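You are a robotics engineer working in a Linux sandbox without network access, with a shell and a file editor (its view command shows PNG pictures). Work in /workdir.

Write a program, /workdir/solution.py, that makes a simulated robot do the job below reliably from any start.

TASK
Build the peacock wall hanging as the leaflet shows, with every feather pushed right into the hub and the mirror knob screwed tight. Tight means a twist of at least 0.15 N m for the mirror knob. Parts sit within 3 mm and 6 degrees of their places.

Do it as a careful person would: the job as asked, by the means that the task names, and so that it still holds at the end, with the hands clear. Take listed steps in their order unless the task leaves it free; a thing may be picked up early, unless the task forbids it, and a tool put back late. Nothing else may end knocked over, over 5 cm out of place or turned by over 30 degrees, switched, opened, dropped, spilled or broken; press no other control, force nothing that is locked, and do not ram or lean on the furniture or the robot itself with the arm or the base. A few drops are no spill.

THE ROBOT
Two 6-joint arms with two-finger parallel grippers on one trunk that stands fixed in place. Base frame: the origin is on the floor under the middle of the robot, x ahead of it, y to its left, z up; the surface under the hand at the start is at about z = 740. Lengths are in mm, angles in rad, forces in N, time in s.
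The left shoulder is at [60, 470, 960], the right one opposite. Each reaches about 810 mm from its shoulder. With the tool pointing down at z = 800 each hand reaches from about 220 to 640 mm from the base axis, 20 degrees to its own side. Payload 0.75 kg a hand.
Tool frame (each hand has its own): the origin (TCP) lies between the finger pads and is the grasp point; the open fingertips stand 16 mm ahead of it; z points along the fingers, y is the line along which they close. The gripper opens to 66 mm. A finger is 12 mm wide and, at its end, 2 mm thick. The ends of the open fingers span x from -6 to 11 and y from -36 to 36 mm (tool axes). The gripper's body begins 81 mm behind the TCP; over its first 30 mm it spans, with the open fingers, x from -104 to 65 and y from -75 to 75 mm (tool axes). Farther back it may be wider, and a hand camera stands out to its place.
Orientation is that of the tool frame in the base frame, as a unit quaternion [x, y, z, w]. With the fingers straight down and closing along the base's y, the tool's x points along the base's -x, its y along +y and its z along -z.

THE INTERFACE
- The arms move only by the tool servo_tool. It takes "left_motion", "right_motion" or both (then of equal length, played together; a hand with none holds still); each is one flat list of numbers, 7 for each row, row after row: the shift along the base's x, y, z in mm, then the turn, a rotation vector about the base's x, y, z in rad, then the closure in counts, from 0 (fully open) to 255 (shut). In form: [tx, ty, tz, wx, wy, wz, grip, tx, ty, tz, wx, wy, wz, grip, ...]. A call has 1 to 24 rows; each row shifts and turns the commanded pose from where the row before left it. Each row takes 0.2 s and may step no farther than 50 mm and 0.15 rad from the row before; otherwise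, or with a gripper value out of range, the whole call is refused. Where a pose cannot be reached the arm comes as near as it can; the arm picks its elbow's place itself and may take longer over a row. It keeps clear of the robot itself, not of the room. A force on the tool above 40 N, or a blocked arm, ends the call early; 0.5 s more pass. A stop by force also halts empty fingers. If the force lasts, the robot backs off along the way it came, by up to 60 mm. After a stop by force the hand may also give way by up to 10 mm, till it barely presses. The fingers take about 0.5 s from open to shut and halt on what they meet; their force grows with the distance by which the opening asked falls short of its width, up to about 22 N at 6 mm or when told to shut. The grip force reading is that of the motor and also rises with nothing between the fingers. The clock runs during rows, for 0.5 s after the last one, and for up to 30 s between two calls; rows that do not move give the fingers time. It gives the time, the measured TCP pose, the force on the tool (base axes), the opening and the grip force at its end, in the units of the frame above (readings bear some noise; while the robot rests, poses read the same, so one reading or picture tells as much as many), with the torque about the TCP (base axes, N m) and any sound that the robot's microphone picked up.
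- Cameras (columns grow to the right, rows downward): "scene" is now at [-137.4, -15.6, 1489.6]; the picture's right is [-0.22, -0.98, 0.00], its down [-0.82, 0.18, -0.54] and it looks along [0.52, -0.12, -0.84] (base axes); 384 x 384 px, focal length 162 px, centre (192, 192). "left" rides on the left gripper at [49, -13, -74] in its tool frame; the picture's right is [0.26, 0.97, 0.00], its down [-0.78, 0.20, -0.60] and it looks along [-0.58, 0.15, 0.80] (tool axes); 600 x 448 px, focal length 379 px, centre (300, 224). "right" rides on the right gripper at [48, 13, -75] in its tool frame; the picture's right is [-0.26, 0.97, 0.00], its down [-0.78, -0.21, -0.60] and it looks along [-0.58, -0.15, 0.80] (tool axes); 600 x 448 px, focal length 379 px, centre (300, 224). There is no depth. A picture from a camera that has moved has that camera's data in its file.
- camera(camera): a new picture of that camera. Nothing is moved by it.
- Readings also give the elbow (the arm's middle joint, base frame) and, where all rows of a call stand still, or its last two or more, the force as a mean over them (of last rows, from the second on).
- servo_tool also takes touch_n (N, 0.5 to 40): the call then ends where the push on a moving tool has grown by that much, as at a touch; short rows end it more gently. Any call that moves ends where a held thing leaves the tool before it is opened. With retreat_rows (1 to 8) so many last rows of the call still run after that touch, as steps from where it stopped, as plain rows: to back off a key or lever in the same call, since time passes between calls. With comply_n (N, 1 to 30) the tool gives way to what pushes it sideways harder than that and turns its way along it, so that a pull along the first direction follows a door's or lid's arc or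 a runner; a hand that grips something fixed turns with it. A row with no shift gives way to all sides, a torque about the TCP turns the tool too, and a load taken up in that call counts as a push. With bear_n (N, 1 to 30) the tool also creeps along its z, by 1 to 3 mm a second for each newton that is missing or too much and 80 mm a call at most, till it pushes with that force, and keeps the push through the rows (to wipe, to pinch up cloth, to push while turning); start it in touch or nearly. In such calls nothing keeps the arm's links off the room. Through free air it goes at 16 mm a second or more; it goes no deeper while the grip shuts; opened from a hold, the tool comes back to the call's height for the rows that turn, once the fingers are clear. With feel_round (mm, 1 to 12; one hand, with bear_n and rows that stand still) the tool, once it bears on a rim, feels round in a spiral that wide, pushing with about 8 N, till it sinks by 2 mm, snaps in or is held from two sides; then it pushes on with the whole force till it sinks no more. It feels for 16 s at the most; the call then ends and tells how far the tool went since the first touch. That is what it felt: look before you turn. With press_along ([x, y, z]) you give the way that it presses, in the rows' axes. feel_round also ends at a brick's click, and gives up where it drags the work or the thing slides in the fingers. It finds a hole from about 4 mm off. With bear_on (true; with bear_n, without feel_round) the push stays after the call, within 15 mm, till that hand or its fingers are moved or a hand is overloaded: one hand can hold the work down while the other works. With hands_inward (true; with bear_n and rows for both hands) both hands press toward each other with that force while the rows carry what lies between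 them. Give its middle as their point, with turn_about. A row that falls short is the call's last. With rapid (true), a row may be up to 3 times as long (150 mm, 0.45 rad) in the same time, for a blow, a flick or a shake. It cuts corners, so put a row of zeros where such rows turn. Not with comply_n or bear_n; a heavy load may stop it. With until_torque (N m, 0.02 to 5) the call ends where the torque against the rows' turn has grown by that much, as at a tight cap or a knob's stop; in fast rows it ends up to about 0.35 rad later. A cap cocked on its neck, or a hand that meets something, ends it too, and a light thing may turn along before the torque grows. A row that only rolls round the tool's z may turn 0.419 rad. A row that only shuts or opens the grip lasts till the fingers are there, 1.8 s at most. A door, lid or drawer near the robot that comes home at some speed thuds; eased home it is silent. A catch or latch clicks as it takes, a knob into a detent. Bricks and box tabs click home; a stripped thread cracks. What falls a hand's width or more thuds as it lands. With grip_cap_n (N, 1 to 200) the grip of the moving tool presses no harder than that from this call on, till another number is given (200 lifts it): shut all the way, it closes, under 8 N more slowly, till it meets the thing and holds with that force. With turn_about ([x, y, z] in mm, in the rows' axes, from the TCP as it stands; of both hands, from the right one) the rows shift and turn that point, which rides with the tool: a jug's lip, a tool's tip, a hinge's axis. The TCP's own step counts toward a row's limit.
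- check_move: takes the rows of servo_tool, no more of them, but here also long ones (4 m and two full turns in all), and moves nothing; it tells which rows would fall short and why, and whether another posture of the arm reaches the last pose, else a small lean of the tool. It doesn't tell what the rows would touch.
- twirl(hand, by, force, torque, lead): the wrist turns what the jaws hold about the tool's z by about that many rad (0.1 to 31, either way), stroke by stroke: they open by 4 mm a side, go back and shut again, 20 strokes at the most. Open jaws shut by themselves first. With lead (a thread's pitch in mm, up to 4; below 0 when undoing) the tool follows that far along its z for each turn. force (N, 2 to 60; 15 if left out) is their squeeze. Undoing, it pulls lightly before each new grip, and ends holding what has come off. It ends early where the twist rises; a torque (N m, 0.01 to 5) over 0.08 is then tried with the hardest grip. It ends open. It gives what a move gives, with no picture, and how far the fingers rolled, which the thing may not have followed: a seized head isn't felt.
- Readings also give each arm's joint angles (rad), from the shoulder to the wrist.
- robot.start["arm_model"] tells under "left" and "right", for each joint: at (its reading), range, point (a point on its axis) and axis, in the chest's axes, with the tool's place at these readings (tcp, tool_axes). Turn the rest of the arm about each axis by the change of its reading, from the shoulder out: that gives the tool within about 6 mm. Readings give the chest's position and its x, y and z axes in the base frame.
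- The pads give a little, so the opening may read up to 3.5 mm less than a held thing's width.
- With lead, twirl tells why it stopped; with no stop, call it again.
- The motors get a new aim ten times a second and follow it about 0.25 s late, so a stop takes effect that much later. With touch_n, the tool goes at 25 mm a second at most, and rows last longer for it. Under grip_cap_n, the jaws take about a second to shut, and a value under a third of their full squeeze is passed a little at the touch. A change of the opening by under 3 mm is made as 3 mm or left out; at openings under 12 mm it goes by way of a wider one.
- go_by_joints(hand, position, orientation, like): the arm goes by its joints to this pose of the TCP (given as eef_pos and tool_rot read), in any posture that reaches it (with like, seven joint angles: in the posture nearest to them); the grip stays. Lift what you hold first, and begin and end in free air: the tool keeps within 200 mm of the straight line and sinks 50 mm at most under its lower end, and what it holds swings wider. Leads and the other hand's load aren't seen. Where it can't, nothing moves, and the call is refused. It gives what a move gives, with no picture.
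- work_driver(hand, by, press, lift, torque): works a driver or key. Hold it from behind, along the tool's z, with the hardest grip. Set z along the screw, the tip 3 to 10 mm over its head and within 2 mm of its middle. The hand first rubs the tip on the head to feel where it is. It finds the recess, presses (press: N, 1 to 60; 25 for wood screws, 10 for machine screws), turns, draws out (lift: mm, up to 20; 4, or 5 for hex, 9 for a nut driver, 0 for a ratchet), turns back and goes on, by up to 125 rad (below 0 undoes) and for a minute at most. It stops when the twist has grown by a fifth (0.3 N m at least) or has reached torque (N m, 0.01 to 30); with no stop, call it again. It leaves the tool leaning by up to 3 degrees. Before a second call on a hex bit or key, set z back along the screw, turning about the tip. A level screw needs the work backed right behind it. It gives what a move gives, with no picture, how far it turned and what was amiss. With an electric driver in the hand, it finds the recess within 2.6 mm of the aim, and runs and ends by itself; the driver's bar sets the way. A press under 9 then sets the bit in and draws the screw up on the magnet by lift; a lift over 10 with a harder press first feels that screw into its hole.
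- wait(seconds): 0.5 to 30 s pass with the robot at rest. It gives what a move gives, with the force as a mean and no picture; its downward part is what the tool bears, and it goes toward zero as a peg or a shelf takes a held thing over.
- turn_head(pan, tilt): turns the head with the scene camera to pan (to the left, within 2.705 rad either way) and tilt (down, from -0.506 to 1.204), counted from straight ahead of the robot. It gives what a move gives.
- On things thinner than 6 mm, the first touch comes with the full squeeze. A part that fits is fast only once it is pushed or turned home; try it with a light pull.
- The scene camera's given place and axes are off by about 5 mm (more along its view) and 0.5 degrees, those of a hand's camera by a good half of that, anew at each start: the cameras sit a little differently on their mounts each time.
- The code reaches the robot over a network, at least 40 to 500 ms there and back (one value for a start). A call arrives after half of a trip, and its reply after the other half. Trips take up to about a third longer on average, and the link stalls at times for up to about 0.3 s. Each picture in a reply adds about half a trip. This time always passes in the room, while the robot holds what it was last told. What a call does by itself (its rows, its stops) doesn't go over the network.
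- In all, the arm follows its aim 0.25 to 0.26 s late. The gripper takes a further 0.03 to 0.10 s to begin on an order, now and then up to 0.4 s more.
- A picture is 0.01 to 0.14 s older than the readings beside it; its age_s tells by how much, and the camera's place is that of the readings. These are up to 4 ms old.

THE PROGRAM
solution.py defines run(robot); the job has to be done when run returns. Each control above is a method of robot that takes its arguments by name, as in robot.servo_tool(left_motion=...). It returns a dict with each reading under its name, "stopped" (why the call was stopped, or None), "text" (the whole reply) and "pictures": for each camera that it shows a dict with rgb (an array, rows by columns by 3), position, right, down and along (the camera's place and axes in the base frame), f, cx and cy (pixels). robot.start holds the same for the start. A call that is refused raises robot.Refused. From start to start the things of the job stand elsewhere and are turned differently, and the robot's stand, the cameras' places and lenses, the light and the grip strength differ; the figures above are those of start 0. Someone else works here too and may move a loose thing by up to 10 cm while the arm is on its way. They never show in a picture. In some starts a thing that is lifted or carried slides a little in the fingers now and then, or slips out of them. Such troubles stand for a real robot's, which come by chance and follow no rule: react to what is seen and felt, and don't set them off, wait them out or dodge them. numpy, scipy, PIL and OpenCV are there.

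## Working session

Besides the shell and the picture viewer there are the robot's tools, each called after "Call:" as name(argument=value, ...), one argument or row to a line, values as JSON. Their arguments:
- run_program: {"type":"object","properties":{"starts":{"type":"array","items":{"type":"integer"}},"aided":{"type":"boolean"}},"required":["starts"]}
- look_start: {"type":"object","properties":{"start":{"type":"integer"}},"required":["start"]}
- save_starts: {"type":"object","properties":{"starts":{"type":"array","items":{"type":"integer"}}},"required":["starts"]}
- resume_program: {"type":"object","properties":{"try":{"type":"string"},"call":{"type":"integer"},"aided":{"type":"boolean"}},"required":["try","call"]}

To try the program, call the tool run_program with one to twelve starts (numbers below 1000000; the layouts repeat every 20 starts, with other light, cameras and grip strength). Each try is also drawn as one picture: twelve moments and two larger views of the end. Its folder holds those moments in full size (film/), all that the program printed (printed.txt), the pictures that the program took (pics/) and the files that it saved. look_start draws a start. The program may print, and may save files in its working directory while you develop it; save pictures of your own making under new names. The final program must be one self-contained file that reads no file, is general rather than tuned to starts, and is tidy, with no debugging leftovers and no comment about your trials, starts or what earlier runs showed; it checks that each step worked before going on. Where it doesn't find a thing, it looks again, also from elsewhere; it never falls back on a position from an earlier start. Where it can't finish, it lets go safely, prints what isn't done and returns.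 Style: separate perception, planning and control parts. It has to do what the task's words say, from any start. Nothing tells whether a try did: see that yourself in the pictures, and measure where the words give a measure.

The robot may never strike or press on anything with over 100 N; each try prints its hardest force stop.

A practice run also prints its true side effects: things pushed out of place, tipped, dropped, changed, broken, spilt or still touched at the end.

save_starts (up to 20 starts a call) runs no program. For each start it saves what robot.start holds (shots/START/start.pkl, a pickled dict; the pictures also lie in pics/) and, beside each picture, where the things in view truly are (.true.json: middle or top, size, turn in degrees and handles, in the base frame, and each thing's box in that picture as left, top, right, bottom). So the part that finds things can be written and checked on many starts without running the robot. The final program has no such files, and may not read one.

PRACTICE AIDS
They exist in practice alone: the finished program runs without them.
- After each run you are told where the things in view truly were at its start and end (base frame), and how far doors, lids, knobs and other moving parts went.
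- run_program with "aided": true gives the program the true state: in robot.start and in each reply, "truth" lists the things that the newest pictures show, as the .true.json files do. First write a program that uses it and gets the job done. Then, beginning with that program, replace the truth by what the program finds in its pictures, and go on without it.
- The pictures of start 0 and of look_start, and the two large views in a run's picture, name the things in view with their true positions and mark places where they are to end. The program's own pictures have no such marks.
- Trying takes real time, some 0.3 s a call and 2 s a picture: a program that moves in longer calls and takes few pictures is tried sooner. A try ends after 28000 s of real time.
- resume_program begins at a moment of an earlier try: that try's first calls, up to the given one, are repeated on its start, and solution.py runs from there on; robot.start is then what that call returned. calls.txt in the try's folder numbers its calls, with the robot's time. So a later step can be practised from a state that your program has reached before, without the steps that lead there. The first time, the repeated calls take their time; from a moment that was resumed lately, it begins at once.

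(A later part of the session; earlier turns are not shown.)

```bash
cd /workdir && ls -la . src exp dev && wc -l src/* exp/* && cat src/00* 2>/dev/null; cat src/10_geometry.py src/20_models.py
```

```text
.:
total 88
drwxr-xr-x 10 agent agent  4096 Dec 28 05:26 .
drwxr-xr-x 22 root  root   4096 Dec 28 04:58 ..
drwxr-xr-x  2 agent agent  4096 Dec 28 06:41 dev
drwxr-xr-x  2 agent agent  4096 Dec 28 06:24 exp
drwxr-xr-x  2 agent agent  4096 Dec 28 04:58 pics
drwxr-xr-x 25 agent agent  4096 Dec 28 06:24 runs
drwxr-xr-x 22 agent agent  4096 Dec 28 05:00 shots
-rw-r--r--  1 agent agent 48372 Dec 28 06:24 solution.py
drwxr-xr-x  2 agent agent  4096 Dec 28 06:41 src
drwxr-xr-x  3 agent agent  4096 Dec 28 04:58 start0
drwxr-xr-x  2 agent agent  4096 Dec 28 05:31 v

dev:
total 6348
drwxr-xr-x  2 agent agent    4096 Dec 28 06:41 .
drwxr-xr-x 10 agent agent    4096 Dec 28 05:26 ..
-rw-r--r--  1 agent agent 6342062 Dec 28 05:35 an_a.pkl
-rw-r--r--  1 agent agent    1362 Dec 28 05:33 an_a.py
-rw-r--r--  1 agent agent    1531 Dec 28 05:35 an_a2.py
-rw-r--r--  1 agent agent    1045 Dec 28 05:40 an_a3.py
-rw-r--r--  1 agent agent    1063 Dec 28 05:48 an_b.py
-rw-r--r--  1 agent agent     492 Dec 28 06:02 an_d.py
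-rw-r--r--  1 agent agent     390 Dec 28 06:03 an_e.py
-rw-r--r--  1 agent agent    3683 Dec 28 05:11 ba_board.py
-rw-r--r--  1 agent agent    2816 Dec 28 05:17 ba_fing.py
-rw-r--r--  1 agent agent    6584 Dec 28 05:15 ba_parts.py
-rw-r--r--  1 agent agent    1645 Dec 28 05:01 base.py
-rw-r--r--  1 agent agent    2466 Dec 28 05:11 board_ba.pkl
-rw-r--r--  1 agent agent    2487 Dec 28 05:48 cols.py
-rw-r--r--  1 agent agent     731 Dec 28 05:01 e1.py
-rw-r--r--  1 agent agent    1274 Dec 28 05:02 e2.py
-rw-r--r--  1 agent agent    1228 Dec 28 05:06 e3.py
-rw-r--r--  1 agent agent     895 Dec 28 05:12 e4.py
-rw-r--r--  1 agent agent    4787 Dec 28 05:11 edge0.py
-rw-r--r--  1 agent agent    1455 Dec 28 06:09 edge_t.py
-rw-r--r--  1 agent agent   11251 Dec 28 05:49 keep.pkl
-rw-r--r--  1 agent agent    1053 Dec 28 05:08 kin.py
-rw-r--r--  1 agent agent    1236 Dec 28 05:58 lay.py
-rw-r--r--  1 agent agent    2156 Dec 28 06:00 lib.py
-rw-r--r--  1 agent agent    1018 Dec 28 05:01 mont.py
-rw-r--r--  1 agent agent    2667 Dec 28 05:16 parts.pkl
-rw-r--r--  1 agent agent     976 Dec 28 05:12 t1.py
-rw-r--r--  1 agent agent     789 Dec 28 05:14 t2.py
-rw-r--r--  1 agent agent    2096 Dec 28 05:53 t_det.py
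-rw-r--r--  1 agent agent     980 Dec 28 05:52 t_det2.py
-rw-r--r--  1 agent agent     799 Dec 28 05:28 t_fing.py
-rw-r--r--  1 agent agent     657 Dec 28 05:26 t_kin.py
-rw-r--r--  1 agent agent     856 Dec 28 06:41 t_scene.py
-rw-r--r--  1 agent agent    1825 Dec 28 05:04 util.py

exp:
total 60
drwxr-xr-x  2 agent agent 4096 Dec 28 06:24 .
drwxr-xr-x 10 agent agent 4096 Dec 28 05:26 ..
-rw-r--r--  1 agent agent  983 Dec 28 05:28 a.py
-rw-r--r--  1 agent agent 1505 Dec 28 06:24 am.py
-rw-r--r--  1 agent agent 1472 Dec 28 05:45 b.py
-rw-r--r--  1 agent agent 1694 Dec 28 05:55 c.py
-rw-r--r--  1 agent agent 2673 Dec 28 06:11 common.py
-rw-r--r--  1 agent agent 2237 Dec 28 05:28 ctl0.py
-rw-r--r--  1 agent agent 1913 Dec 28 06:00 d.py
-rw-r--r--  1 agent agent 1086 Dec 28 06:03 e.py
-rw-r--r--  1 agent agent 1886 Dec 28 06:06 f.py
-rw-r--r--  1 agent agent  453 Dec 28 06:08 g.py
-rw-r--r--  1 agent agent 1966 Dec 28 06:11 h.py
-rw-r--r--  1 agent agent 3539 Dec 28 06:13 i.py
-rw-r--r--  1 agent agent 1424 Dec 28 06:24 j.py

src:
total 60
drwxr-xr-x  2 agent agent  4096 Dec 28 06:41 .
drwxr-xr-x 10 agent agent  4096 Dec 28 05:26 ..
-rw-r--r--  1 agent agent  4994 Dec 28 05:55 10_geometry.py
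-rw-r--r--  1 agent agent 14910 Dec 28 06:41 20_models.py
-rw-r--r--  1 agent agent 18838 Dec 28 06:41 30_perception.py
-rw-r--r--  1 agent agent  6362 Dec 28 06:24 50_control.py
  154 src/10_geometry.py
  302 src/20_models.py
  364 src/30_perception.py
  131 src/50_control.py
   18 exp/a.py
    1 exp/am.py
   23 exp/b.py
   24 exp/c.py
   42 exp/common.py
   38 exp/ctl0.py
   28 exp/d.py
   20 exp/e.py
   23 exp/f.py
    9 exp/g.py
   23 exp/h.py
   46 exp/i.py
   16 exp/j.py
 1262 total
"""Builds the peacock wall hanging: nine feathers, two wings, the body and the mirror knob.

Parts of this file: geometry, models of the things, perception, planning, control, the job.
Lengths are in mm, angles in rad, forces in N. A pose is a 4 x 4 matrix.
"""
from copy import copy
from functools import cache

import cv2
import numpy as np
from scipy import fft
from scipy.spatial.transform import Rotation

# ======================================================================================
# Geometry
# ======================================================================================

UP = np.array([0.0, 0.0, 1.0])
DEG = np.pi / 180


def rot(vector):
    return cv2.Rodrigues(np.asarray(vector, float))[0]


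def rot_y(angle):
    c, s = np.cos(angle), np.sin(angle)
    return np.array([[c, 0, s], [0, 1, 0], [-s, 0, c]])


def rot_z(angle):
    c, s = np.cos(angle), np.sin(angle)
    return np.array([[c, -s, 0], [s, c, 0], [0, 0, 1]])


def rotvec(matrix):
    return Rotation.from_matrix(matrix[:3, :3]).as_rotvec()


def pose(position=(0, 0, 0), rotation=np.eye(3)):
    result = np.eye(4)
    result[:3, :3] = rotation
    result[:3, 3] = position
    return result


def flat(x, y, z=0.0, yaw=0.0):
    return pose((x, y, z), rot_z(yaw))


def inverse(frame):
    return pose(-frame[:3, 3] @ frame[:3, :3], frame[:3, :3].T)


def apply(frame, points):
    return np.asarray(points, float) @ frame[:3, :3].T + frame[:3, 3]


def shifted(frame, by):
    return pose(frame[:3, 3] + by, frame[:3, :3])


def raised(frame, by):
    return shifted(frame, UP * by)


def step_between(a, b):
    """The shift and the turn, in the outer frame's axes, that take pose a to pose b."""
    return np.r_[b[:3, 3] - a[:3, 3], rotvec(b[:3, :3] @ a[:3, :3].T)]


def stepped(frame, step):
    return pose(frame[:3, 3] + step[:3], rot(step[3:]) @ frame[:3, :3])


def yaw_of(frame):
    return np.arctan2(frame[1, 0] - frame[0, 1], frame[0, 0] + frame[1, 1])


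def wrap(angle):
    return (angle + np.pi) % (2 * np.pi) - np.pi


def heading(angle):
    return np.array([np.cos(angle), np.sin(angle), 0.0])


def norm(vector):
    return float(np.linalg.norm(vector))


def nearest_rotation(matrix):
    u, _, vt = np.linalg.svd(matrix)
    return u @ vt


def derivative(function, at):
    value = function(at)
    return np.stack([(function(at + 1e-5 * unit) - value) / 1e-5 for unit in np.eye(len(at))], 1)


def joints_of(seven):
    """The six real joints out of the seven that the readings list."""
    return np.asarray(seven, float)[[0, 1, 3, 4, 5, 6]]


class Linkage:
    """Kinematics of one arm: waist, shoulder, elbow and a spherical wrist."""

    def __init__(self, start, side):
        model = start["arm_model"][side]
        points, at = joints_of(model["point"]), joints_of(model["at"])
        self.sense = np.sign(model["axis"][0][2])
        self.limits = joints_of(model["range"])
        self.shoulder = np.asarray(start["chest position"]) + points[1]
        self.upper = (points[2] - points[1]) @ rot_z(self.sense * at[0]) @ rot_y(at[1]) * [1, 0, 1]
        self.forearm = norm(points[4] - points[2])
        self.hand = norm(model["tcp"] - points[4])

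    def chain(self, q):
        """The tool's pose, and the places and axes of the joints."""
        waist = rot_z(self.sense * q[0])
        elbow = self.shoulder + waist @ rot_y(q[1]) @ self.upper
        forearm = waist @ rot_y(q[1] + q[2])
        wrist = elbow + forearm[:, 2] * self.forearm
        rolled = forearm @ rot_z(self.sense * q[3])
        tool = rolled @ rot_y(q[4]) @ rot_z(self.sense * q[5])
        places = np.array([self.shoulder, self.shoulder, elbow, wrist, wrist, wrist])
        axes = np.array([UP * self.sense, waist[:, 1], waist[:, 1], forearm[:, 2] * self.sense,
                         rolled[:, 1], tool[:, 2] * self.sense])
        return pose(wrist + tool[:, 2] * self.hand, tool), places, axes

    def forward(self, q):
        return self.chain(q)[0]

    def jacobian(self, q):
        tool, places, axes = self.chain(q)
        return np.vstack([np.cross(axes, tool[:3, 3] - places).T, axes.T])

    def solve(self, tool):
        """The elbow-up joint angles for a tool pose, or None if it is too far."""
        x, y, z = tool[:3, 3] - tool[:3, 2] * self.hand - self.shoulder
        a, b, crank = norm(self.upper), self.forearm, np.arctan2(self.upper[0], self.upper[2])
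        cosine = (x * x + y * y + z * z - a * a - b * b) / (2 * a * b)
        if abs(cosine) > 1:
            return None
        bend, bearing = np.arccos(cosine), np.arctan2(y, x)
        lift = np.arctan2(np.hypot(x, y), z) - np.arctan2(b * np.sin(bend), a + b * cosine)
        m = (rot_z(bearing) @ rot_y(lift + bend)).T @ tool[:3, :3]
        return np.array([self.sense * bearing, lift - crank, bend + crank,
                         self.sense * np.arctan2(m[1, 2], m[0, 2]), np.arccos(np.clip(m[2, 2], -1, 1)),
                         self.sense * np.arctan2(m[2, 1], -m[2, 0])])


# ======================================================================================
# Models of the things
# ======================================================================================

COLOURS = dict(
    cream=(225, 212, 178), gold=(192, 152, 60), green=(52, 122, 68), teal=(46, 130, 131),
    purple=(110, 65, 130), pink=(208, 80, 115), yellow=(230, 184, 44), dot=(120, 100, 65),
    dark=(45, 20, 12), grey=(170, 170, 170), orange=(218, 102, 44), blue=(52, 72, 156),
    white=(230, 230, 225), black=(45, 45, 45), mirror=(125, 118, 112), wood=(185, 145, 105))

TABLE_Z = 740.0
STAND_FRONT = 178.0
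STAND_TOP = 825.0
TRAY_FLOOR = 5.0
TRAY_HEIGHT = 12.0
BOARD_THICKNESS = 10.0
PART_THICKNESS = 10.0
HUB_RADIUS = 51.7
HUB_HEIGHT = 14.6
SLOT_END = 32.0
KNOB_RADIUS = 13.5
KNOB_HEIGHT = 14.0
STUD = np.array([0.0, -12.0])
STUD_TOP = 43.0
DOWEL = np.array([0.0, 22.0])
DOWEL_TOP = 33.0
WING_PEGS = np.array([[22.0, -6.0], [26.0, -26.0]])
PEG_TOP = 23.6

LONG_FEATHER = dict(
    half=[(0, 2.9), (3.1, 3.5), (61.2, 3.5), (70.3, 8.1), (82.2, 13.1), (87.1, 14.6), (91.3, 15.2),
          (95.1, 14.2), (100, 10.8), (104.5, 5.8), (106, 2.2)],
    colour="green", quill=75,
    eye=[("yellow", 90.1, 12.9, 10.8), ("orange", 89.7, 9.2, 7.7), ("blue", 88.6, 6.0, 4.9)])
SHORT_FEATHER = dict(
    half=[(0, 2.6), (2.8, 3.4), (29, 3.4), (37.6, 7.4), (45.1, 10.5), (49.2, 11.7), (52.7, 12),
          (55.7, 11), (59.1, 8.3), (62.6, 4.3), (64, 1.4)],
    colour="teal", quill=39,
    eye=[("yellow", 51.1, 10.5, 8.7), ("pink", 50.7, 7.5, 6.3), ("blue", 49.6, 4.7, 3.8)])
FEATHER_MARK = 20.55
WING_OUTLINE = [
    (5.5, -5.4), (5.6, -12.7), (7, -19.1), (10, -25.9), (13.8, -30.8), (18.4, -33.8), (24.4, -35.9),
    (33.3, -38.1), (39.1, -39.8), (48.1, -43.5), (53.4, -45), (56.4, -44.6), (57.5, -41.9),
    (56.5, -35.8), (54.2, -27.5), (49.7, -15.7), (45.2, -6.7), (39.5, 1.5), (33.7, 6.6), (28, 9.4),
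    (21.2, 11), (15.5, 10.4), (10.8, 7.2), (7, 1.9)]
WING_STROKES = [
    [(30.3, -1.1), (36.9, -7.7), (43.1, -13.9)], [(32.5, -10.2), (40.4, -16.6), (45.7, -21.9)],
    [(34.4, -19.2), (43.3, -24.8), (48, -29.8)], [(36.5, -28.3), (46.3, -33.2), (50.8, -38)]]
BODY_OUTLINE = [
    (-0.2, -42), (4.3, -40.7), (10.1, -36.1), (15.6, -29.3), (18.4, -22.6), (20.1, -14.1), (19.5, -5.3),
    (17, 3.3), (13.7, 10.8), (9.4, 18.2), (9.2, 28.1), (7.9, 35.6), (4.8, 46.9), (5.3, 49.9),
    (9.3, 54.5), (21.5, 56.8), (22.2, 58.8), (10.6, 63), (7.6, 68.2), (2, 71), (-4.2, 70.3),
    (-9.3, 66.1), (-11, 60.6), (-10, 55.5), (-10.9, 45.3), (-9.2, 38), (-6.8, 28.8), (-6.8, 21.5),
    (-12.5, 12.8), (-16.5, 4.4), (-19.4, -5), (-20, -13.6), (-18.6, -21.8), (-15.1, -29.9),
    (-10, -36.3), (-4.7, -40.5)]
BODY_DOTS = [(2.3, -37.7), (6.3, -34.9), (9.7, -31.4), (12.5, -27.4), (14.5, -22.9), (15.8, -18.2),
             (16.4, -13.4), (16.3, -8.5), (15.4, -3.6), (14, 1), (12.2, 5.6), (10.1, 10)]


def ellipse(centre, a, b=None, start=0, end=360, count=24):
    angles = np.linspace(start, end, count, endpoint=end - start < 360) * DEG
    return np.c_[a * np.cos(angles), (b or a) * np.sin(angles)] + centre


def rectangle(a, b):
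    return np.array([(a, -b), (a, b), (-a, b), (-a, -b)], float)


def slot_angle(slot):
    return (10 + 20 * slot) * DEG


class Prism:
    """An upright solid, kept as a map of the distance from its outline."""
    CELL = 0.5
    BORDER = 24

    def __init__(self, outline, bottom, top):
        self.outline, self.bottom, self.top = np.asarray(outline, float), bottom, top
        self.corner = self.outline.min(0) - self.BORDER
        size = np.ceil((np.ptp(self.outline, axis=0) + 2 * self.BORDER) / self.CELL).astype(int)
        inside = np.zeros(size[::-1], np.uint8)
        corners = np.round(((self.outline - self.corner) / self.CELL - 0.5) * 16).astype(np.int32)
        cv2.fillPoly(inside, [corners], 1, shift=4)
        self.map = self.CELL * (cv2.distanceTransform(1 - inside, cv2.DIST_L2, 5)
                                - cv2.distanceTransform(inside, cv2.DIST_L2, 5))

    def distance(self, points):
        """How far points lie outside of the outline, seen from above; below 0 inside."""
        cells = np.clip((points[..., :2] - self.corner) / self.CELL, 0, np.array(self.map.shape[::-1]) - 1)
        cells = cells.astype(int)
        return self.map[cells[..., 1], cells[..., 0]]


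class Shape:
    """What a thing looks like: samples of its edges, coloured patches and solids."""
    EDGE = np.dtype([("point", float, 3), ("tangent", float, 3), ("contrast", float, 3),
                     ("width", float), ("wall", float)])

    def __init__(self, name, ground="grey", surround=7.0):
        self.name, self.ground, self.surround = name, ground, surround
        self.edges = np.zeros(0, self.EDGE)
        self.patches = []
        self.solids = []
        self.outline, self.middle = None, np.zeros(3)

    def add_edges(self, points, tangents, left, right, width=0.0, wall=0.0):
        """Steps from the colour left to right, or with a width, lines of right on left."""
        edges = np.zeros(len(points), self.EDGE)
        edges["point"], edges["width"], edges["wall"] = points, width, wall
        edges["tangent"] = tangents / np.linalg.norm(tangents, axis=-1, keepdims=True)
        edges["contrast"] = np.log(np.add(COLOURS[right], 12.0) / np.add(COLOURS[left], 12.0))
        self.edges = np.r_[self.edges, edges]

    def add_path(self, corners, z, left, right, closed=False, step=2.5, **style):
        corners = np.c_[corners, np.full(len(corners), z)]
        for a, b in list(zip(corners, np.roll(corners, -1, 0)))[:None if closed else -1]:
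            count = max(1, round(norm(b - a) / step))
            self.add_edges(a + np.outer((np.arange(count) + 0.5) / count, b - a), b - a, left, right, **style)

    def add_oval(self, centre, a, b, z, inner, outer, count=16, **style):
        ring = ellipse((0, 0), a, b, count=count)
        tangents = np.c_[-ring[:, 1] * a / b, ring[:, 0] * b / a, np.zeros(count)]
        self.add_edges(np.c_[ring + centre, np.full(count, z)], tangents, inner, outer, **style)
        self.add_patch(ellipse(centre, a, b), z, inner)

    def add_dots(self, centres, z, ground, colour, width):
        for tangent in np.eye(3)[:2]:
            self.add_edges(np.c_[centres, np.full(len(centres), z)], tangent, ground, colour, width=width)

    def add_patch(self, outline, z, colour):
        self.patches.append((colour, np.c_[outline, np.full(len(outline), z)]))

    def add_solid(self, outline, bottom, top):
        if not self.solids:
            self.outline = np.array(outline, float)
            self.middle = np.r_[(self.outline.min(0) + self.outline.max(0)) / 2, top]
        self.solids.append((Prism(outline, bottom, top), np.eye(4)))

    def add_slab(self, outline, colour):
        self.add_path(outline, PART_THICKNESS, colour, "grey", closed=True, wall=PART_THICKNESS)
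        self.add_patch(outline, PART_THICKNESS, colour)
        self.add_solid(outline, 0, PART_THICKNESS)

    def joined(self, other, at):
        """This shape with another one fixed to it."""
        result = copy(self)
        edges = other.edges.copy()
        edges["point"], edges["tangent"] = apply(at, edges["point"]), edges["tangent"] @ at[:3, :3].T
        result.edges = np.r_[self.edges, edges]
        result.patches = self.patches + [(colour, apply(at, outline)) for colour, outline in other.patches]
        result.solids = self.solids + [(prism, at @ frame) for prism, frame in other.solids]
        return result


def feather_shape(name, half, colour, quill, eye):
    """Its origin lies under the stem's tip, and x runs to the head."""
    shape, z, half = Shape(name), PART_THICKNESS, np.array(half, float)
    shape.add_slab(np.r_[half * [1, -1], half[::-1]], colour)
    shape.add_path([(FEATHER_MARK, -3), (FEATHER_MARK, 3)], z, colour, "white", step=2, width=1.2)
    shape.add_path([(23, 0), (quill, 0)], z, colour, "yellow", width=1.0)
    for inner, x, a, b in eye:
        shape.add_oval((x, 0), a, b, z, inner, colour, count=20)
        colour = inner
    return shape


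def wing_shape(name, side):
    """Its frame is that of the board when it sits in its place."""
    shape, z, mirror = Shape(name), PART_THICKNESS, np.array([side, 1])
    shape.add_slab((WING_OUTLINE * mirror)[::side], "orange")
    for stroke in WING_STROKES:
        shape.add_path(stroke * mirror, z, "orange", "yellow", width=1.3)
        shape.add_patch(np.r_[np.add(stroke, 0.4), np.add(stroke, -0.4)[::-1]] * mirror, z, "yellow")
    for peg in WING_PEGS:
        shape.add_oval(peg * mirror, 3.2, 3.2, z, "dark", "orange", count=12)
    return shape


def body_shape():
    """Its frame is that of the board when it sits in its place."""
    shape, z = Shape("body"), PART_THICKNESS
    shape.add_slab(BODY_OUTLINE, "blue")
    for pin in (STUD, DOWEL):
        shape.add_oval(pin, 3.1, 3.1, z, "dark", "blue", count=12)
    shape.add_oval((2.1, 62.1), 3.5, 3.5, z, "white", "blue", count=10)
    shape.add_path([(-7.5, 38.2), (6.9, 40.1)], z, "blue", "yellow", width=2.0)
    shape.add_path([(11.5, 54.6), (11.5, 63.1)], z, "blue", "yellow")
    shape.add_patch([(11.5, 55), (22, 57), (22, 59), (11.5, 62.6)], z, "yellow")
    shape.add_dots(np.r_[BODY_DOTS, np.multiply(BODY_DOTS, [-1, 1])], z, "blue", "teal", 1.8)
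    return shape


def knob_shape():
    shape = Shape("knob")
    shape.add_solid(ellipse((0, 0), KNOB_RADIUS), 0, KNOB_HEIGHT)
    shape.add_oval((0, 0), 12.9, 12.9, KNOB_HEIGHT, "gold", "grey", count=36, wall=KNOB_HEIGHT)
    shape.add_oval((0, 0), 9.5, 9.5, KNOB_HEIGHT, "mirror", "gold", count=48)
    return shape


def board_shape():
    """Its origin is the hub's centre on the board's face, and y runs up the middle of the fan."""
    shape = Shape("board", "wood")
    edge = np.r_[ellipse((0, 0), 148, end=180, count=61), [(-148, -50), (-140, -58), (140, -58), (148, -50)]]
    shape.add_solid(edge, -BOARD_THICKNESS, 0)
    shape.add_patch(edge, 0, "cream")
    border = np.r_[[(144.15, -48)], ellipse((0, 0), 144.2, end=180, count=91), [(-144.15, -48)]]
    for line in (border, [(-135, -54.33), (135, -54.33)]):
        shape.add_path(line, 0, "cream", "purple", step=5, width=2.5)
    for side in (1, -1):
        shape.add_patch(ellipse((111.8 * side, -25.9), 16), 0, "pink")
        shape.add_oval((111.8 * side, -25.9), 4.85, 4.85, 0, "yellow", "cream", count=10)
    hub = np.r_[ellipse((0, 0), HUB_RADIUS, end=180, count=46), [(-35.8, -39.8), (35.8, -39.8)]]
    shape.add_solid(hub, 0, HUB_HEIGHT)
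    shape.add_patch(hub, HUB_HEIGHT, "gold")
    shape.add_path(hub[:46], HUB_HEIGHT, "gold", "cream", step=3.5, wall=np.nan)
    shape.add_path(np.roll(hub, -45, 0)[:4], HUB_HEIGHT, "gold", "cream", step=3.5, wall=np.nan)
    for slot in range(9):
        axes, colour = rot_z(slot_angle(slot))[:2, :2].T, "teal" if slot % 2 else "green"
        for line in ([(37.5, -3.43), (50, -3.43)], [(50, 3.43), (37.5, 3.43)], [(36.05, 2.4), (36.05, -2.4)]):
            shape.add_path(line @ axes, HUB_HEIGHT, colour, "gold", step=2)
        shape.add_patch([(36, -3.4), (51.5, -3.4), (51.5, 3.4), (36, 3.4)] @ axes, HUB_HEIGHT, colour)
        shape.add_dots([(57, 0), (63, 0), (69, 0), (75, 0)] @ axes, 0, "cream", "dot", 1.5)
    pins = [(STUD, STUD_TOP), (DOWEL, DOWEL_TOP)]
    for centre, top in pins + [(peg * [side, 1], PEG_TOP) for peg in WING_PEGS for side in (1, -1)]:
        shape.add_solid(ellipse(centre, 3), HUB_HEIGHT, top)
    return shape


def tray_shape():
    shape, outer, inner = Shape("tray", "wood", 25.0), rectangle(155, 125), rectangle(150, 120)
    shape.add_solid(outer, 0, TRAY_FLOOR)
    shape.add_solid(np.r_[outer, outer[:1], inner[:1], inner[::-1]], TRAY_FLOOR, TRAY_HEIGHT)
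    shape.add_patch(outer, TRAY_FLOOR, "grey")
    shape.add_path(outer, TRAY_HEIGHT, "grey", "wood", closed=True, step=5, wall=TRAY_HEIGHT)
    return shape


def fingertip_shape(opening):
    """The outlines of both fingers' ends as a hand camera sees them, in the tool frame."""
    shape = Shape("fingers")
    lines = [((12.25, 10.1, -4), (8.1, 2.1, 15.75), np.linspace(0, 0.9, 10)),
             ((8.1, 0, 15.75), (-1.55, -0.15, 15.5), np.linspace(0.15, 0.85, 8)),
             ((-1.55, -0.15, 15.5), (-8.5, 1.76, -4), np.linspace(0.1, 1.2, 10))]
    for side in (1, -1):
        for a, b, shares in lines:
            a, b = (np.add(end, (0, opening / 2 + 0.08, 0)) * (1, side, 1) for end in (a, b))
            shape.add_edges(a + np.outer(shares, b - a), (b - a) * side, "black", "grey")
    return shape


def finger_corners(opening, side, length=80.0):
    """The corners of one finger's hull up to so far behind its tip, in the tool frame."""
    tip = np.array([(8.1, 0, 15.75), (8.1, 2.1, 15.75), (-1.6, 2.1, 15.5), (-1.6, 0, 15.5)])
    taper = np.array([(0.21, 0, -1), (0.21, 0.41, -1), (-0.36, 0.41, -1), (-0.36, 0.09, -1)])
    return (np.r_[tip, tip + taper * length] + (0, opening / 2, 0)) * (1, side, 1)


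@cache
def hand_points(opening):
    """Points all over the fingers, the gripper's body and its camera, in the tool frame."""
    points = [(x, y, z) for x in np.linspace(-104, 75, 6) for y in np.linspace(-75, 75, 5) for z in (-81, -150)]
    for side in (1, -1):
        for length in (0, 3, 6, 9, 14, 20, 30, 45, 62, 80):
            corners = finger_corners(opening, side, length)[4:]
            points += [*corners, *(corners + np.roll(corners, 1, 0)) / 2]
    return np.array(points)


FINGERTIP = np.array([3.3, 0.0, 15.7])
SHAPES = {shape.name: shape for shape in (
    board_shape(), tray_shape(), feather_shape("short feather", **SHORT_FEATHER),
    feather_shape("long feather", **LONG_FEATHER), wing_shape("right wing", 1), wing_shape("left wing", -1),
    body_shape(), knob_shape())}


class Seat:
    """Where a part belongs, in the board's frame. A part without pins slides in along its -x."""

    def __init__(self, name, place, pin_tops=()):
        self.shape, self.place, self.pin_tops = SHAPES[name], place, pin_tops
        self.entry = UP if pin_tops else np.array([1.0, 0, 0])
        self.travel = pin_tops[0] - place[2, 3] if pin_tops else HUB_RADIUS - SLOT_END

    def before(self, distance):
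        """The place that lies this far back on the way in."""
        return self.place @ pose(self.entry * distance)


def feather_seats(name, slots):
    return [Seat(name, flat(0, 0, 0, slot_angle(slot)) @ flat(SLOT_END, 0)) for slot in slots]


LEAFLET_STEPS = {
    "the short feathers": feather_seats("short feather", (1, 3, 5, 7)),
    "the long feathers": feather_seats("long feather", (0, 2, 4, 6, 8)),
    "the wings": [Seat(name, flat(0, 0, HUB_HEIGHT), [PEG_TOP]) for name in ("right wing", "left wing")],
    "the body": [Seat("body", flat(0, 0, HUB_HEIGHT + PART_THICKNESS), [STUD_TOP, DOWEL_TOP])],
    "the mirror knob": [Seat("knob", flat(*STUD, HUB_HEIGHT + 2 * PART_THICKNESS), [STUD_TOP])]}
```

```bash
cd /workdir && cat src/30_perception.py
```

```text
# ======================================================================================
# Perception
# ======================================================================================

COLOUR_WEIGHTS = np.eye(3) - 0.85 / 3


class Picture:
    """One camera picture. Points are given in the camera's frame."""

    def __init__(self, data):
        self.rgb = np.asarray(data["rgb"], np.float32)
        self.f, self.centre = data["f"], np.array([data["cx"], data["cy"]])
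        axes = nearest_rotation(np.array([data["right"], data["down"], data["along"]]).T)
        self.read_pose = pose(data["position"], axes)
        self.blocked = np.zeros(self.rgb.shape[:2], np.uint8)
        self.solids = []

    def project(self, points):
        return self.centre + self.f * points[..., :2] / np.maximum(points[..., 2:], 1.0)

    def block(self, corners):
        """Marks what lies behind a convex thing near the camera."""
        hull = cv2.convexHull(np.round(self.project(corners)).astype(np.int32))
        cv2.fillConvexPoly(self.blocked, hull, 1)
        cv2.polylines(self.blocked, [hull], True, 1, 13)

    def shows(self, points, solids=()):
        """Which points are in the picture and hidden by nothing that is known."""
        pixels, size = self.project(points), np.array(self.blocked.shape[::-1])
        seen = (points[:, 2] > 15) & np.all((pixels > 4) & (pixels < size - 4), 1)
        seen[seen] = self.blocked[tuple(pixels[seen].astype(int).T[::-1])] == 0
        for prism, frame in [*self.solids, *solids]:
            back = inverse(frame)
            eye, rays = back[:3, 3], points[seen] @ back[:3, :3].T
            levels = np.linspace(prism.bottom, prism.top, 2 + int((prism.top - prism.bottom) / 5))
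            shares = (levels[:, None] - eye[2]) / np.where(np.abs(rays[:, 2]) < 1e-6, 1e-6, rays[:, 2])
            before = (1 - shares) * np.linalg.norm(rays, axis=1)
            near = prism.distance(eye + shares[..., None] * rays) < np.minimum(0.1 * before - 0.4, 1.2)
            seen[seen] = ~np.any(near & (shares > 0) & (before > 1), 0)
        return seen

    def seek_edges(self, pixels, normals, contrast, width, reach):
        """Looks along normals for steps or lines of given colours: their offsets and strengths."""
        half, rows = 12, np.arange(len(pixels))
        offsets = np.arange(-int(2 * reach) - half, int(2 * reach) + half + 1) * 0.5
        profile = 0
        for aside in (-0.8, 0, 0.8):
            at = pixels[:, None] - 0.5 + offsets[:, None] * normals[:, None] + aside * normals[:, None, ::-1] * (-1, 1)
            at = at.astype(np.float32)
            profile = profile + cv2.remap(self.rgb, at[..., 0], at[..., 1], cv2.INTER_LINEAR,
                                          borderMode=cv2.BORDER_REPLICATE) / 3
        taps = np.arange(-half, half + 1) * 0.5
        sigma = np.clip(width / 2, 1.1, 2.2)[:, None]
        bell = np.exp(-0.5 * (taps / sigma) ** 2)
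        kernel = np.where(width[:, None] > 0, 1 - (taps / sigma) ** 2, taps) * bell
        kernel -= bell * kernel.sum(1, keepdims=True) / bell.sum(1, keepdims=True)
        kernel /= np.maximum(kernel, 0).sum(1, keepdims=True)
        windows = np.lib.stride_tricks.sliding_window_view
        plain, ratio = (np.einsum("ntck,nk->ntc", windows(values, len(taps), 1), kernel)
                        for values in (profile, np.log(profile + 12)))
        weights = contrast @ COLOUR_WEIGHTS
        power = (weights * contrast).sum(1, keepdims=True)
        strength = np.einsum("ntc,nc->nt", ratio, weights / power)
        likeness = strength * np.sqrt(power / (((ratio @ COLOUR_WEIGHTS) * ratio).sum(2) + 1e-9))
        offsets = offsets[half:-half]
        merit = np.minimum(strength, 1) * np.clip(likeness, 0, 1) ** 2 * np.exp(-0.6 * (offsets / reach) ** 2)
        merit[:, [0, -1]] = 0
        merit[:, 1:-1] *= (strength[:, 1:-1] >= strength[:, :-2]) & (strength[:, 1:-1] > strength[:, 2:])
        peak = merit.argmax(1)
        merit = merit[rows, peak]
        level = windows(profile, 9, 1)[rows, peak + half - 4].mean(-1) + 12
        slope = np.einsum("ntc,nc->nt", plain, weights / level)
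        for _ in range(4):
            peak = np.clip(peak, 1, len(offsets) - 2)
            a, b, c = slope[rows, peak - 1], slope[rows, peak], slope[rows, peak + 1]
            fine = offsets[peak] + 0.5 * np.clip(0.5 * (a - c) / np.minimum(a - 2 * b + c, -1e-9), -1, 1)
            peak = peak + (c > b) - ((a > b) & (c <= b))
        return fine, merit


def visible_edges(picture, shape, frame):
    """The shape's edge samples that should show; of a wall that faces the camera, its foot."""
    edges = shape.edges.copy()
    outward = np.cross(edges["tangent"], UP)
    facing = ((inverse(frame)[:3, 3] - edges["point"]) * outward).sum(1) > 0
    edges["point"][facing, 2] -= edges["wall"][facing]
    edges = edges[np.isfinite(edges["point"][:, 2])]
    return edges[picture.shows(apply(frame, edges["point"]), [(prism, frame @ at) for prism, at in shape.solids])]


class Fit:
    """Moves a shape from a guessed pose in the camera until its edges lie on the picture's.

    doubt tells how far the guess may be off: shifts along and turns about the shape's axes.
    """
    PIXEL_NOISE = 1.5

    def __init__(self, picture, shape, guess, doubt, reaches=(12, 8, 5, 3, 2.5)):
        self.shape, self.guess, self.prior = shape, guess, np.diag(np.array(doubt, float) ** -2)
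        self.twist, self.information = np.zeros(6), np.zeros((6, 6))
        self.expected = self.matched = 0
        for reach in reaches:
            self.refine(picture, reach)
        self.frame = self.twisted(self.twist)
        self.share = self.matched / max(self.expected, 1)

    def twisted(self, twist):
        turn, middle = rot(twist[3:]), self.shape.middle
        return self.guess @ pose(twist[:3] + middle - turn @ middle, turn)

    def twist_to(self, frame):
        change = inverse(self.guess) @ frame
        return np.r_[apply(change, self.shape.middle) - self.shape.middle, rotvec(change)]

    def refine(self, picture, reach):
        frame = self.twisted(self.twist)
        edges = visible_edges(picture, self.shape, frame)
        self.expected, self.matched = len(edges), 0
        if len(edges) < 8:
            return
        points = edges["point"]
        pixels, ahead, aside = (picture.project(apply(frame, points + 0.1 * way))
                                for way in (0, edges["tangent"], np.cross(edges["tangent"], UP)))
        normals = (ahead - pixels)[:, ::-1] * (-1, 1)
        normals /= np.linalg.norm(normals, axis=1, keepdims=True) + 1e-12
        width = np.abs(((aside - pixels) * normals).sum(1)) * 10 * edges["width"]
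        offsets, merit = picture.seek_edges(pixels, normals, edges["contrast"], width, reach)
        found = merit > 0.2
        points, normals, targets = points[found], normals[found], (pixels + offsets[:, None] * normals)[found]

        def misses(twist):
            return ((picture.project(apply(self.twisted(twist), points)) - targets) * normals).sum(1)

        miss, slopes = misses(self.twist), derivative(misses, self.twist)
        for scale in reach * np.array([0.5, 0.35, 0.25, 0.2, 0.17, 0.17]):
            weighted = slopes.T / (1 + (miss / scale) ** 2) / self.PIXEL_NOISE ** 2
            self.information = weighted @ slopes
            self.twist -= np.linalg.solve(self.information + self.prior, weighted @ miss + self.prior @ self.twist)
            miss = misses(self.twist)
        self.matched = int((np.abs(miss) < 1.0).sum())


def tint(rgb):
    """Two channels of colour that do not depend on brightness."""
    logs = np.log(np.asarray(rgb, np.float32) + 12)
    return np.moveaxis(logs @ np.float32([[0.71, 0.41], [-0.71, 0.41], [0, -0.82]]), -1, 0)


@cache
def template(shape, cell):
    """The shape from above, round its middle, and how much each cell counts."""
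    radius = int((np.linalg.norm(shape.outline - shape.middle[:2], axis=1).max() + shape.surround + 1) / cell)
    size = 2 * radius + 1
    rgb = np.full((4 * size, 4 * size, 3), COLOURS[shape.ground], np.uint8)
    inside = np.zeros(rgb.shape[:2], np.uint8)
    for colour, outline in shape.patches:
        corners = np.round(((outline - shape.middle)[:, :2] * 4 / cell + 2 * size - 0.5) * 16).astype(np.int32)
        cv2.fillPoly(rgb, [corners], COLOURS[colour], shift=4)
        cv2.fillPoly(inside, [corners], 1, shift=4)
    weight = np.float32(cv2.distanceTransform(1 - inside, cv2.DIST_L2, 5) < 4 * shape.surround / cell)
    rgb, weight = (cv2.resize(image, (size, size), interpolation=cv2.INTER_AREA)
                   for image in (cv2.GaussianBlur(rgb, (0, 0), 5 / cell), weight))
    return np.dstack([weight, *(weight * tint(rgb)), weight * (tint(rgb) ** 2).sum(0)])


class TopView:
    """A square piece of a picture, redrawn as if seen from above at one height."""

    def __init__(self, picture, camera, centre, half_size, cell):
        self.cell, self.corner = cell, np.array(centre[:2]) - half_size
        ticks = np.arange(int(2 * half_size / cell)) * cell
        grid = np.stack(np.meshgrid(ticks + self.corner[0], ticks + self.corner[1]), -1)
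        points = apply(inverse(camera), np.c_[grid.reshape(-1, 2), np.full(len(ticks) ** 2, centre[2])])
        valid = np.float32(picture.shows(points).reshape(grid.shape[:2]))
        at = np.float32(picture.project(points) - 0.5).reshape(grid.shape)
        blur = 0.4 * cell * picture.f / abs(camera[2, 3] - centre[2])
        colours = tint(cv2.remap(cv2.GaussianBlur(picture.rgb, (0, 0), blur), at[..., 0], at[..., 1], cv2.INTER_LINEAR))
        self.layers = np.array([valid, *(valid * colours), valid * (colours ** 2).sum(0)])

    def search(self, shape, count, step=8 * DEG):
        """The best places of a shape as (score, x, y, yaw) of its middle; the score is at most 1."""
        stack = template(shape, self.cell)
        size, radius = len(self.layers[0]), len(stack) // 2
        padded = (fft.next_fast_len(size + radius, True),) * 2
        seen = fft.rfft2(self.layers, padded)
        yaws = np.arange(0, 2 * np.pi if shape.name != "knob" else step, step)
        scores = []
        for yaw in yaws:
            turn = cv2.getRotationMatrix2D((radius, radius), 180 - yaw / DEG, 1)
            wanted = fft.rfft2(np.moveaxis(cv2.warpAffine(stack, turn, stack.shape[:2]), -1, 0), padded)
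            products = [*(seen[:3] * wanted[0]), *(seen[0] * wanted[1:3]), seen[3] * wanted[0] + seen[0] * wanted[3],
                        seen[1] * wanted[1] + seen[2] * wanted[2]]
            sums = fft.irfft2(np.array(products), padded)[:, radius:radius + size, radius:radius + size]
            area = np.maximum(sums[0], 1)
            a, b, square, product = sums[1:3] / area, sums[3:5] / area, sums[5] / area, sums[6] / area
            spread = square - (a * a + b * b).sum(0) + 0.3 * ((a - b) ** 2).sum(0) + 0.005
            scores.append(2 * (product - (a * b).sum(0)) / spread * (area / stack[..., 0].sum()) ** 0.4)
        best, turn, places = np.max(scores, 0), np.argmax(scores, 0), []
        for _ in range(count):
            row, column = np.unravel_index(best.argmax(), best.shape)
            x, y = self.corner + np.array([column, row]) * self.cell
            places.append((float(best[row, column]), x, y, yaws[turn[row, column]]))
            cv2.circle(best, (int(column), int(row)), int(max(18, 0.4 * np.ptp(shape.outline, axis=0).min()) / self.cell), -1, -1)
        return places


class Belief:
    """Named groups of uncertain numbers with one common covariance."""

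    def __init__(self):
        self.mean, self.cover, self.slots = np.zeros(0), np.zeros((0, 0)), {}

    def __getitem__(self, key):
        return self.mean[self.slots[key]]

    def reset(self, key, mean, doubt):
        if key not in self.slots:
            self.slots[key] = np.arange(len(mean)) + len(self.mean)
            self.mean, self.cover = np.pad(self.mean, (0, len(mean))), np.pad(self.cover, (0, len(mean)))
        slots = self.slots[key]
        self.mean[slots], self.cover[slots], self.cover[:, slots] = mean, 0, 0
        self.loosen(key, doubt)

    def loosen(self, key, doubt):
        self.cover[self.slots[key], self.slots[key]] += np.square(doubt)

    def update(self, keys, predict, fit, gate=np.inf):
        """Takes in a fit, whose pose predict tells from these groups, unless it surprises too much."""
        slots = np.concatenate([self.slots[key] for key in keys])
        cover = self.cover[np.ix_(slots, slots)]
        prior, change = np.linalg.inv(cover), np.zeros(len(slots))

        def miss(by):
            return fit.twist_to(predict(self.mean[slots] + by)) - fit.twist

        for _ in range(4):
            slopes = derivative(miss, change)
            after = np.linalg.inv(prior + slopes.T @ fit.information @ slopes)
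            change -= after @ (prior @ change + slopes.T @ (fit.information @ miss(change) - fit.prior @ fit.twist))
        if change @ prior @ change > gate:
            return False
        gain = self.cover[:, slots] @ prior
        self.mean = self.mean + gain @ change
        self.cover -= gain @ (cover - after) @ gain.T
        return True


class Thing:
    """Something that lies flat; the belief holds its x, y, z and yaw."""

    def __init__(self, belief, shape):
        self.belief, self.shape = belief, shape

    def put(self, place, doubt=(30, 30, 4, 0.3)):
        self.belief.reset(self, [*place[:3, 3], yaw_of(place)], doubt)
        return self

    def stirred(self, shift=3.0, turn=0.04):
        self.belief.loosen(self, (shift, shift, 0.05, turn))

    @property
    def place(self):
        return flat(*self.belief[self])

    @property
    def middle(self):
        return apply(self.place, self.shape.middle)


class Vision:
    """Finds things with the hand cameras, and on the way learns how far the joints' readings are off."""
    JOINT_DOUBT = np.array([0.018, 0.012, 0.015, 0.05, 0.045, 0.045])
    JITTER = (0.2, 0.2, 0.2, 0.0012, 0.0012, 0.0012)

    def __init__(self, robot, arms):
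        self.robot, self.arms, self.belief = robot, arms, Belief()
        self.mounts, self.last_joints = {}, {arm: arm.joints for arm in arms}
        for arm in arms:
            self.belief.reset(arm, np.zeros(6), self.JOINT_DOUBT)

    def shoot(self, arm):
        picture = Picture(self.robot.camera(camera=arm.side)["pictures"][arm.side])
        picture.arm, picture.joints = arm, arm.joints
        if arm not in self.mounts:
            self.mounts[arm] = self.measure_mount(picture)
        tool = inverse(self.mounts[arm])
        for side in (1, -1):
            picture.block(apply(tool, finger_corners(arm.opening, side)))
        self.belief.loosen(arm, 0.001 * np.sqrt(np.abs(arm.joints - self.last_joints[arm]).max()) * np.ones(6))
        self.belief.reset("jitter", np.zeros(6), self.JITTER)
        self.last_joints[arm] = arm.joints
        return picture

    @staticmethod
    def measure_mount(picture):
        """Where the camera sits on its hand, from how it sees the open fingers."""
        given = inverse(picture.read_pose) @ picture.arm.linkage.forward(picture.joints)
        fit = Fit(picture, fingertip_shape(picture.arm.opening), given, (9, 9, 9, 0.008, 0.008, 0.008),
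                  reaches=(36, 28, 20, 12, 8, 5, 3, 2.5))
        return inverse(fit.frame if fit.share > 0.6 else given)

    def camera(self, picture, errors=None):
        errors = np.r_[self.belief[picture.arm], self.belief["jitter"]] if errors is None else errors
        tool = stepped(picture.arm.linkage.forward(picture.joints + errors[:6]), errors[6:12])
        return tool @ self.mounts[picture.arm]

    def fit_lying(self, picture, shape, place, spread):
        """Fits a shape that lies flat within about spread of a place."""
        slots, slopes = self.belief.slots[picture.arm], picture.arm.linkage.jacobian(picture.joints)[3:5]
        tilt = np.sqrt(np.trace(slopes @ self.belief.cover[np.ix_(slots, slots)] @ slopes.T)) + 0.005
        guess = inverse(self.camera(picture)) @ place
        reach = np.clip(spread * picture.f / max(apply(guess, shape.middle)[2], 50), 5, 24)
        return Fit(picture, shape, guess, (spread, spread, 5, tilt, tilt, 0.1), np.geomspace(reach, 2.5, 5))

    def find(self, picture, shape, centre, half_size, count=4):
        """Fits of a shape in a square round a point at the height of its top, the best one first."""
        camera, large = self.camera(picture), shape.name == "board"
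        view = TopView(picture, camera, np.add(centre, UP * 10 * large), half_size, 3.0 if large else 2.0)
        fits = []
        for score, x, y, yaw in view.search(shape, count, (5 if large else 8) * DEG):
            if score > 0.25:
                fit = self.fit_lying(picture, shape, flat(x, y, centre[2], yaw) @ pose(-shape.middle), 9 if large else 5)
                fit.score, fit.place = score, camera @ fit.frame
                fits.append(fit)
        return sorted(fits, key=lambda fit: -fit.share * fit.matched)

    def learn(self, picture, thing, fit):
        """Takes in where a thing was seen; if that is far from where it lay, it has been moved."""
        def predict(values):
            return inverse(self.camera(picture, values[:12])) @ flat(*values[12:])

        keys = (picture.arm, "jitter", thing)
        if not self.belief.update(keys, predict, fit, gate=22):
            seen = self.camera(picture) @ fit.frame
            thing.put(flat(*seen[:2, 3], thing.place[2, 3], yaw_of(seen)))
            self.belief.update(keys, predict, fit)
        for arm in self.arms:
            arm.offsets = self.belief[arm]

    def follow(self, picture, thing, roam=110):
        """Finds a thing where it is believed to be, or else up to roam from there."""
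        fit = self.fit_lying(picture, thing.shape, thing.place, 4)
        if not convincing(fit, 0.7):
            fits = [fit, *self.find(picture, thing.shape, thing.middle, roam + 60)]
            fit = max(fits, key=lambda fit: fit.share * fit.matched)
        if convincing(fit):
            self.learn(picture, thing, fit)
        return fit if convincing(fit) else None

    def in_hand(self, picture, shape, grasp):
        """The pose of a held part in the tool frame, near the one given; the part then hides what is behind it."""
        mount = self.mounts[picture.arm]
        fits = [Fit(picture, shape, inverse(mount) @ shifted(grasp, (x, 0, 0)), (3, 3, 3, 0.06, 0.06, 0.08),
                    reaches=(20, 14, 9, 5, 3, 2.5)) for x in (0, -5, 5)]
        fit = max(fits, key=lambda fit: fit.matched)
        picture.solids = [(prism, fit.frame @ at) for prism, at in shape.solids]
        return mount @ fit.frame, fit


def convincing(fit, share=0.55):
    return fit.share > share and fit.matched >= 25
```

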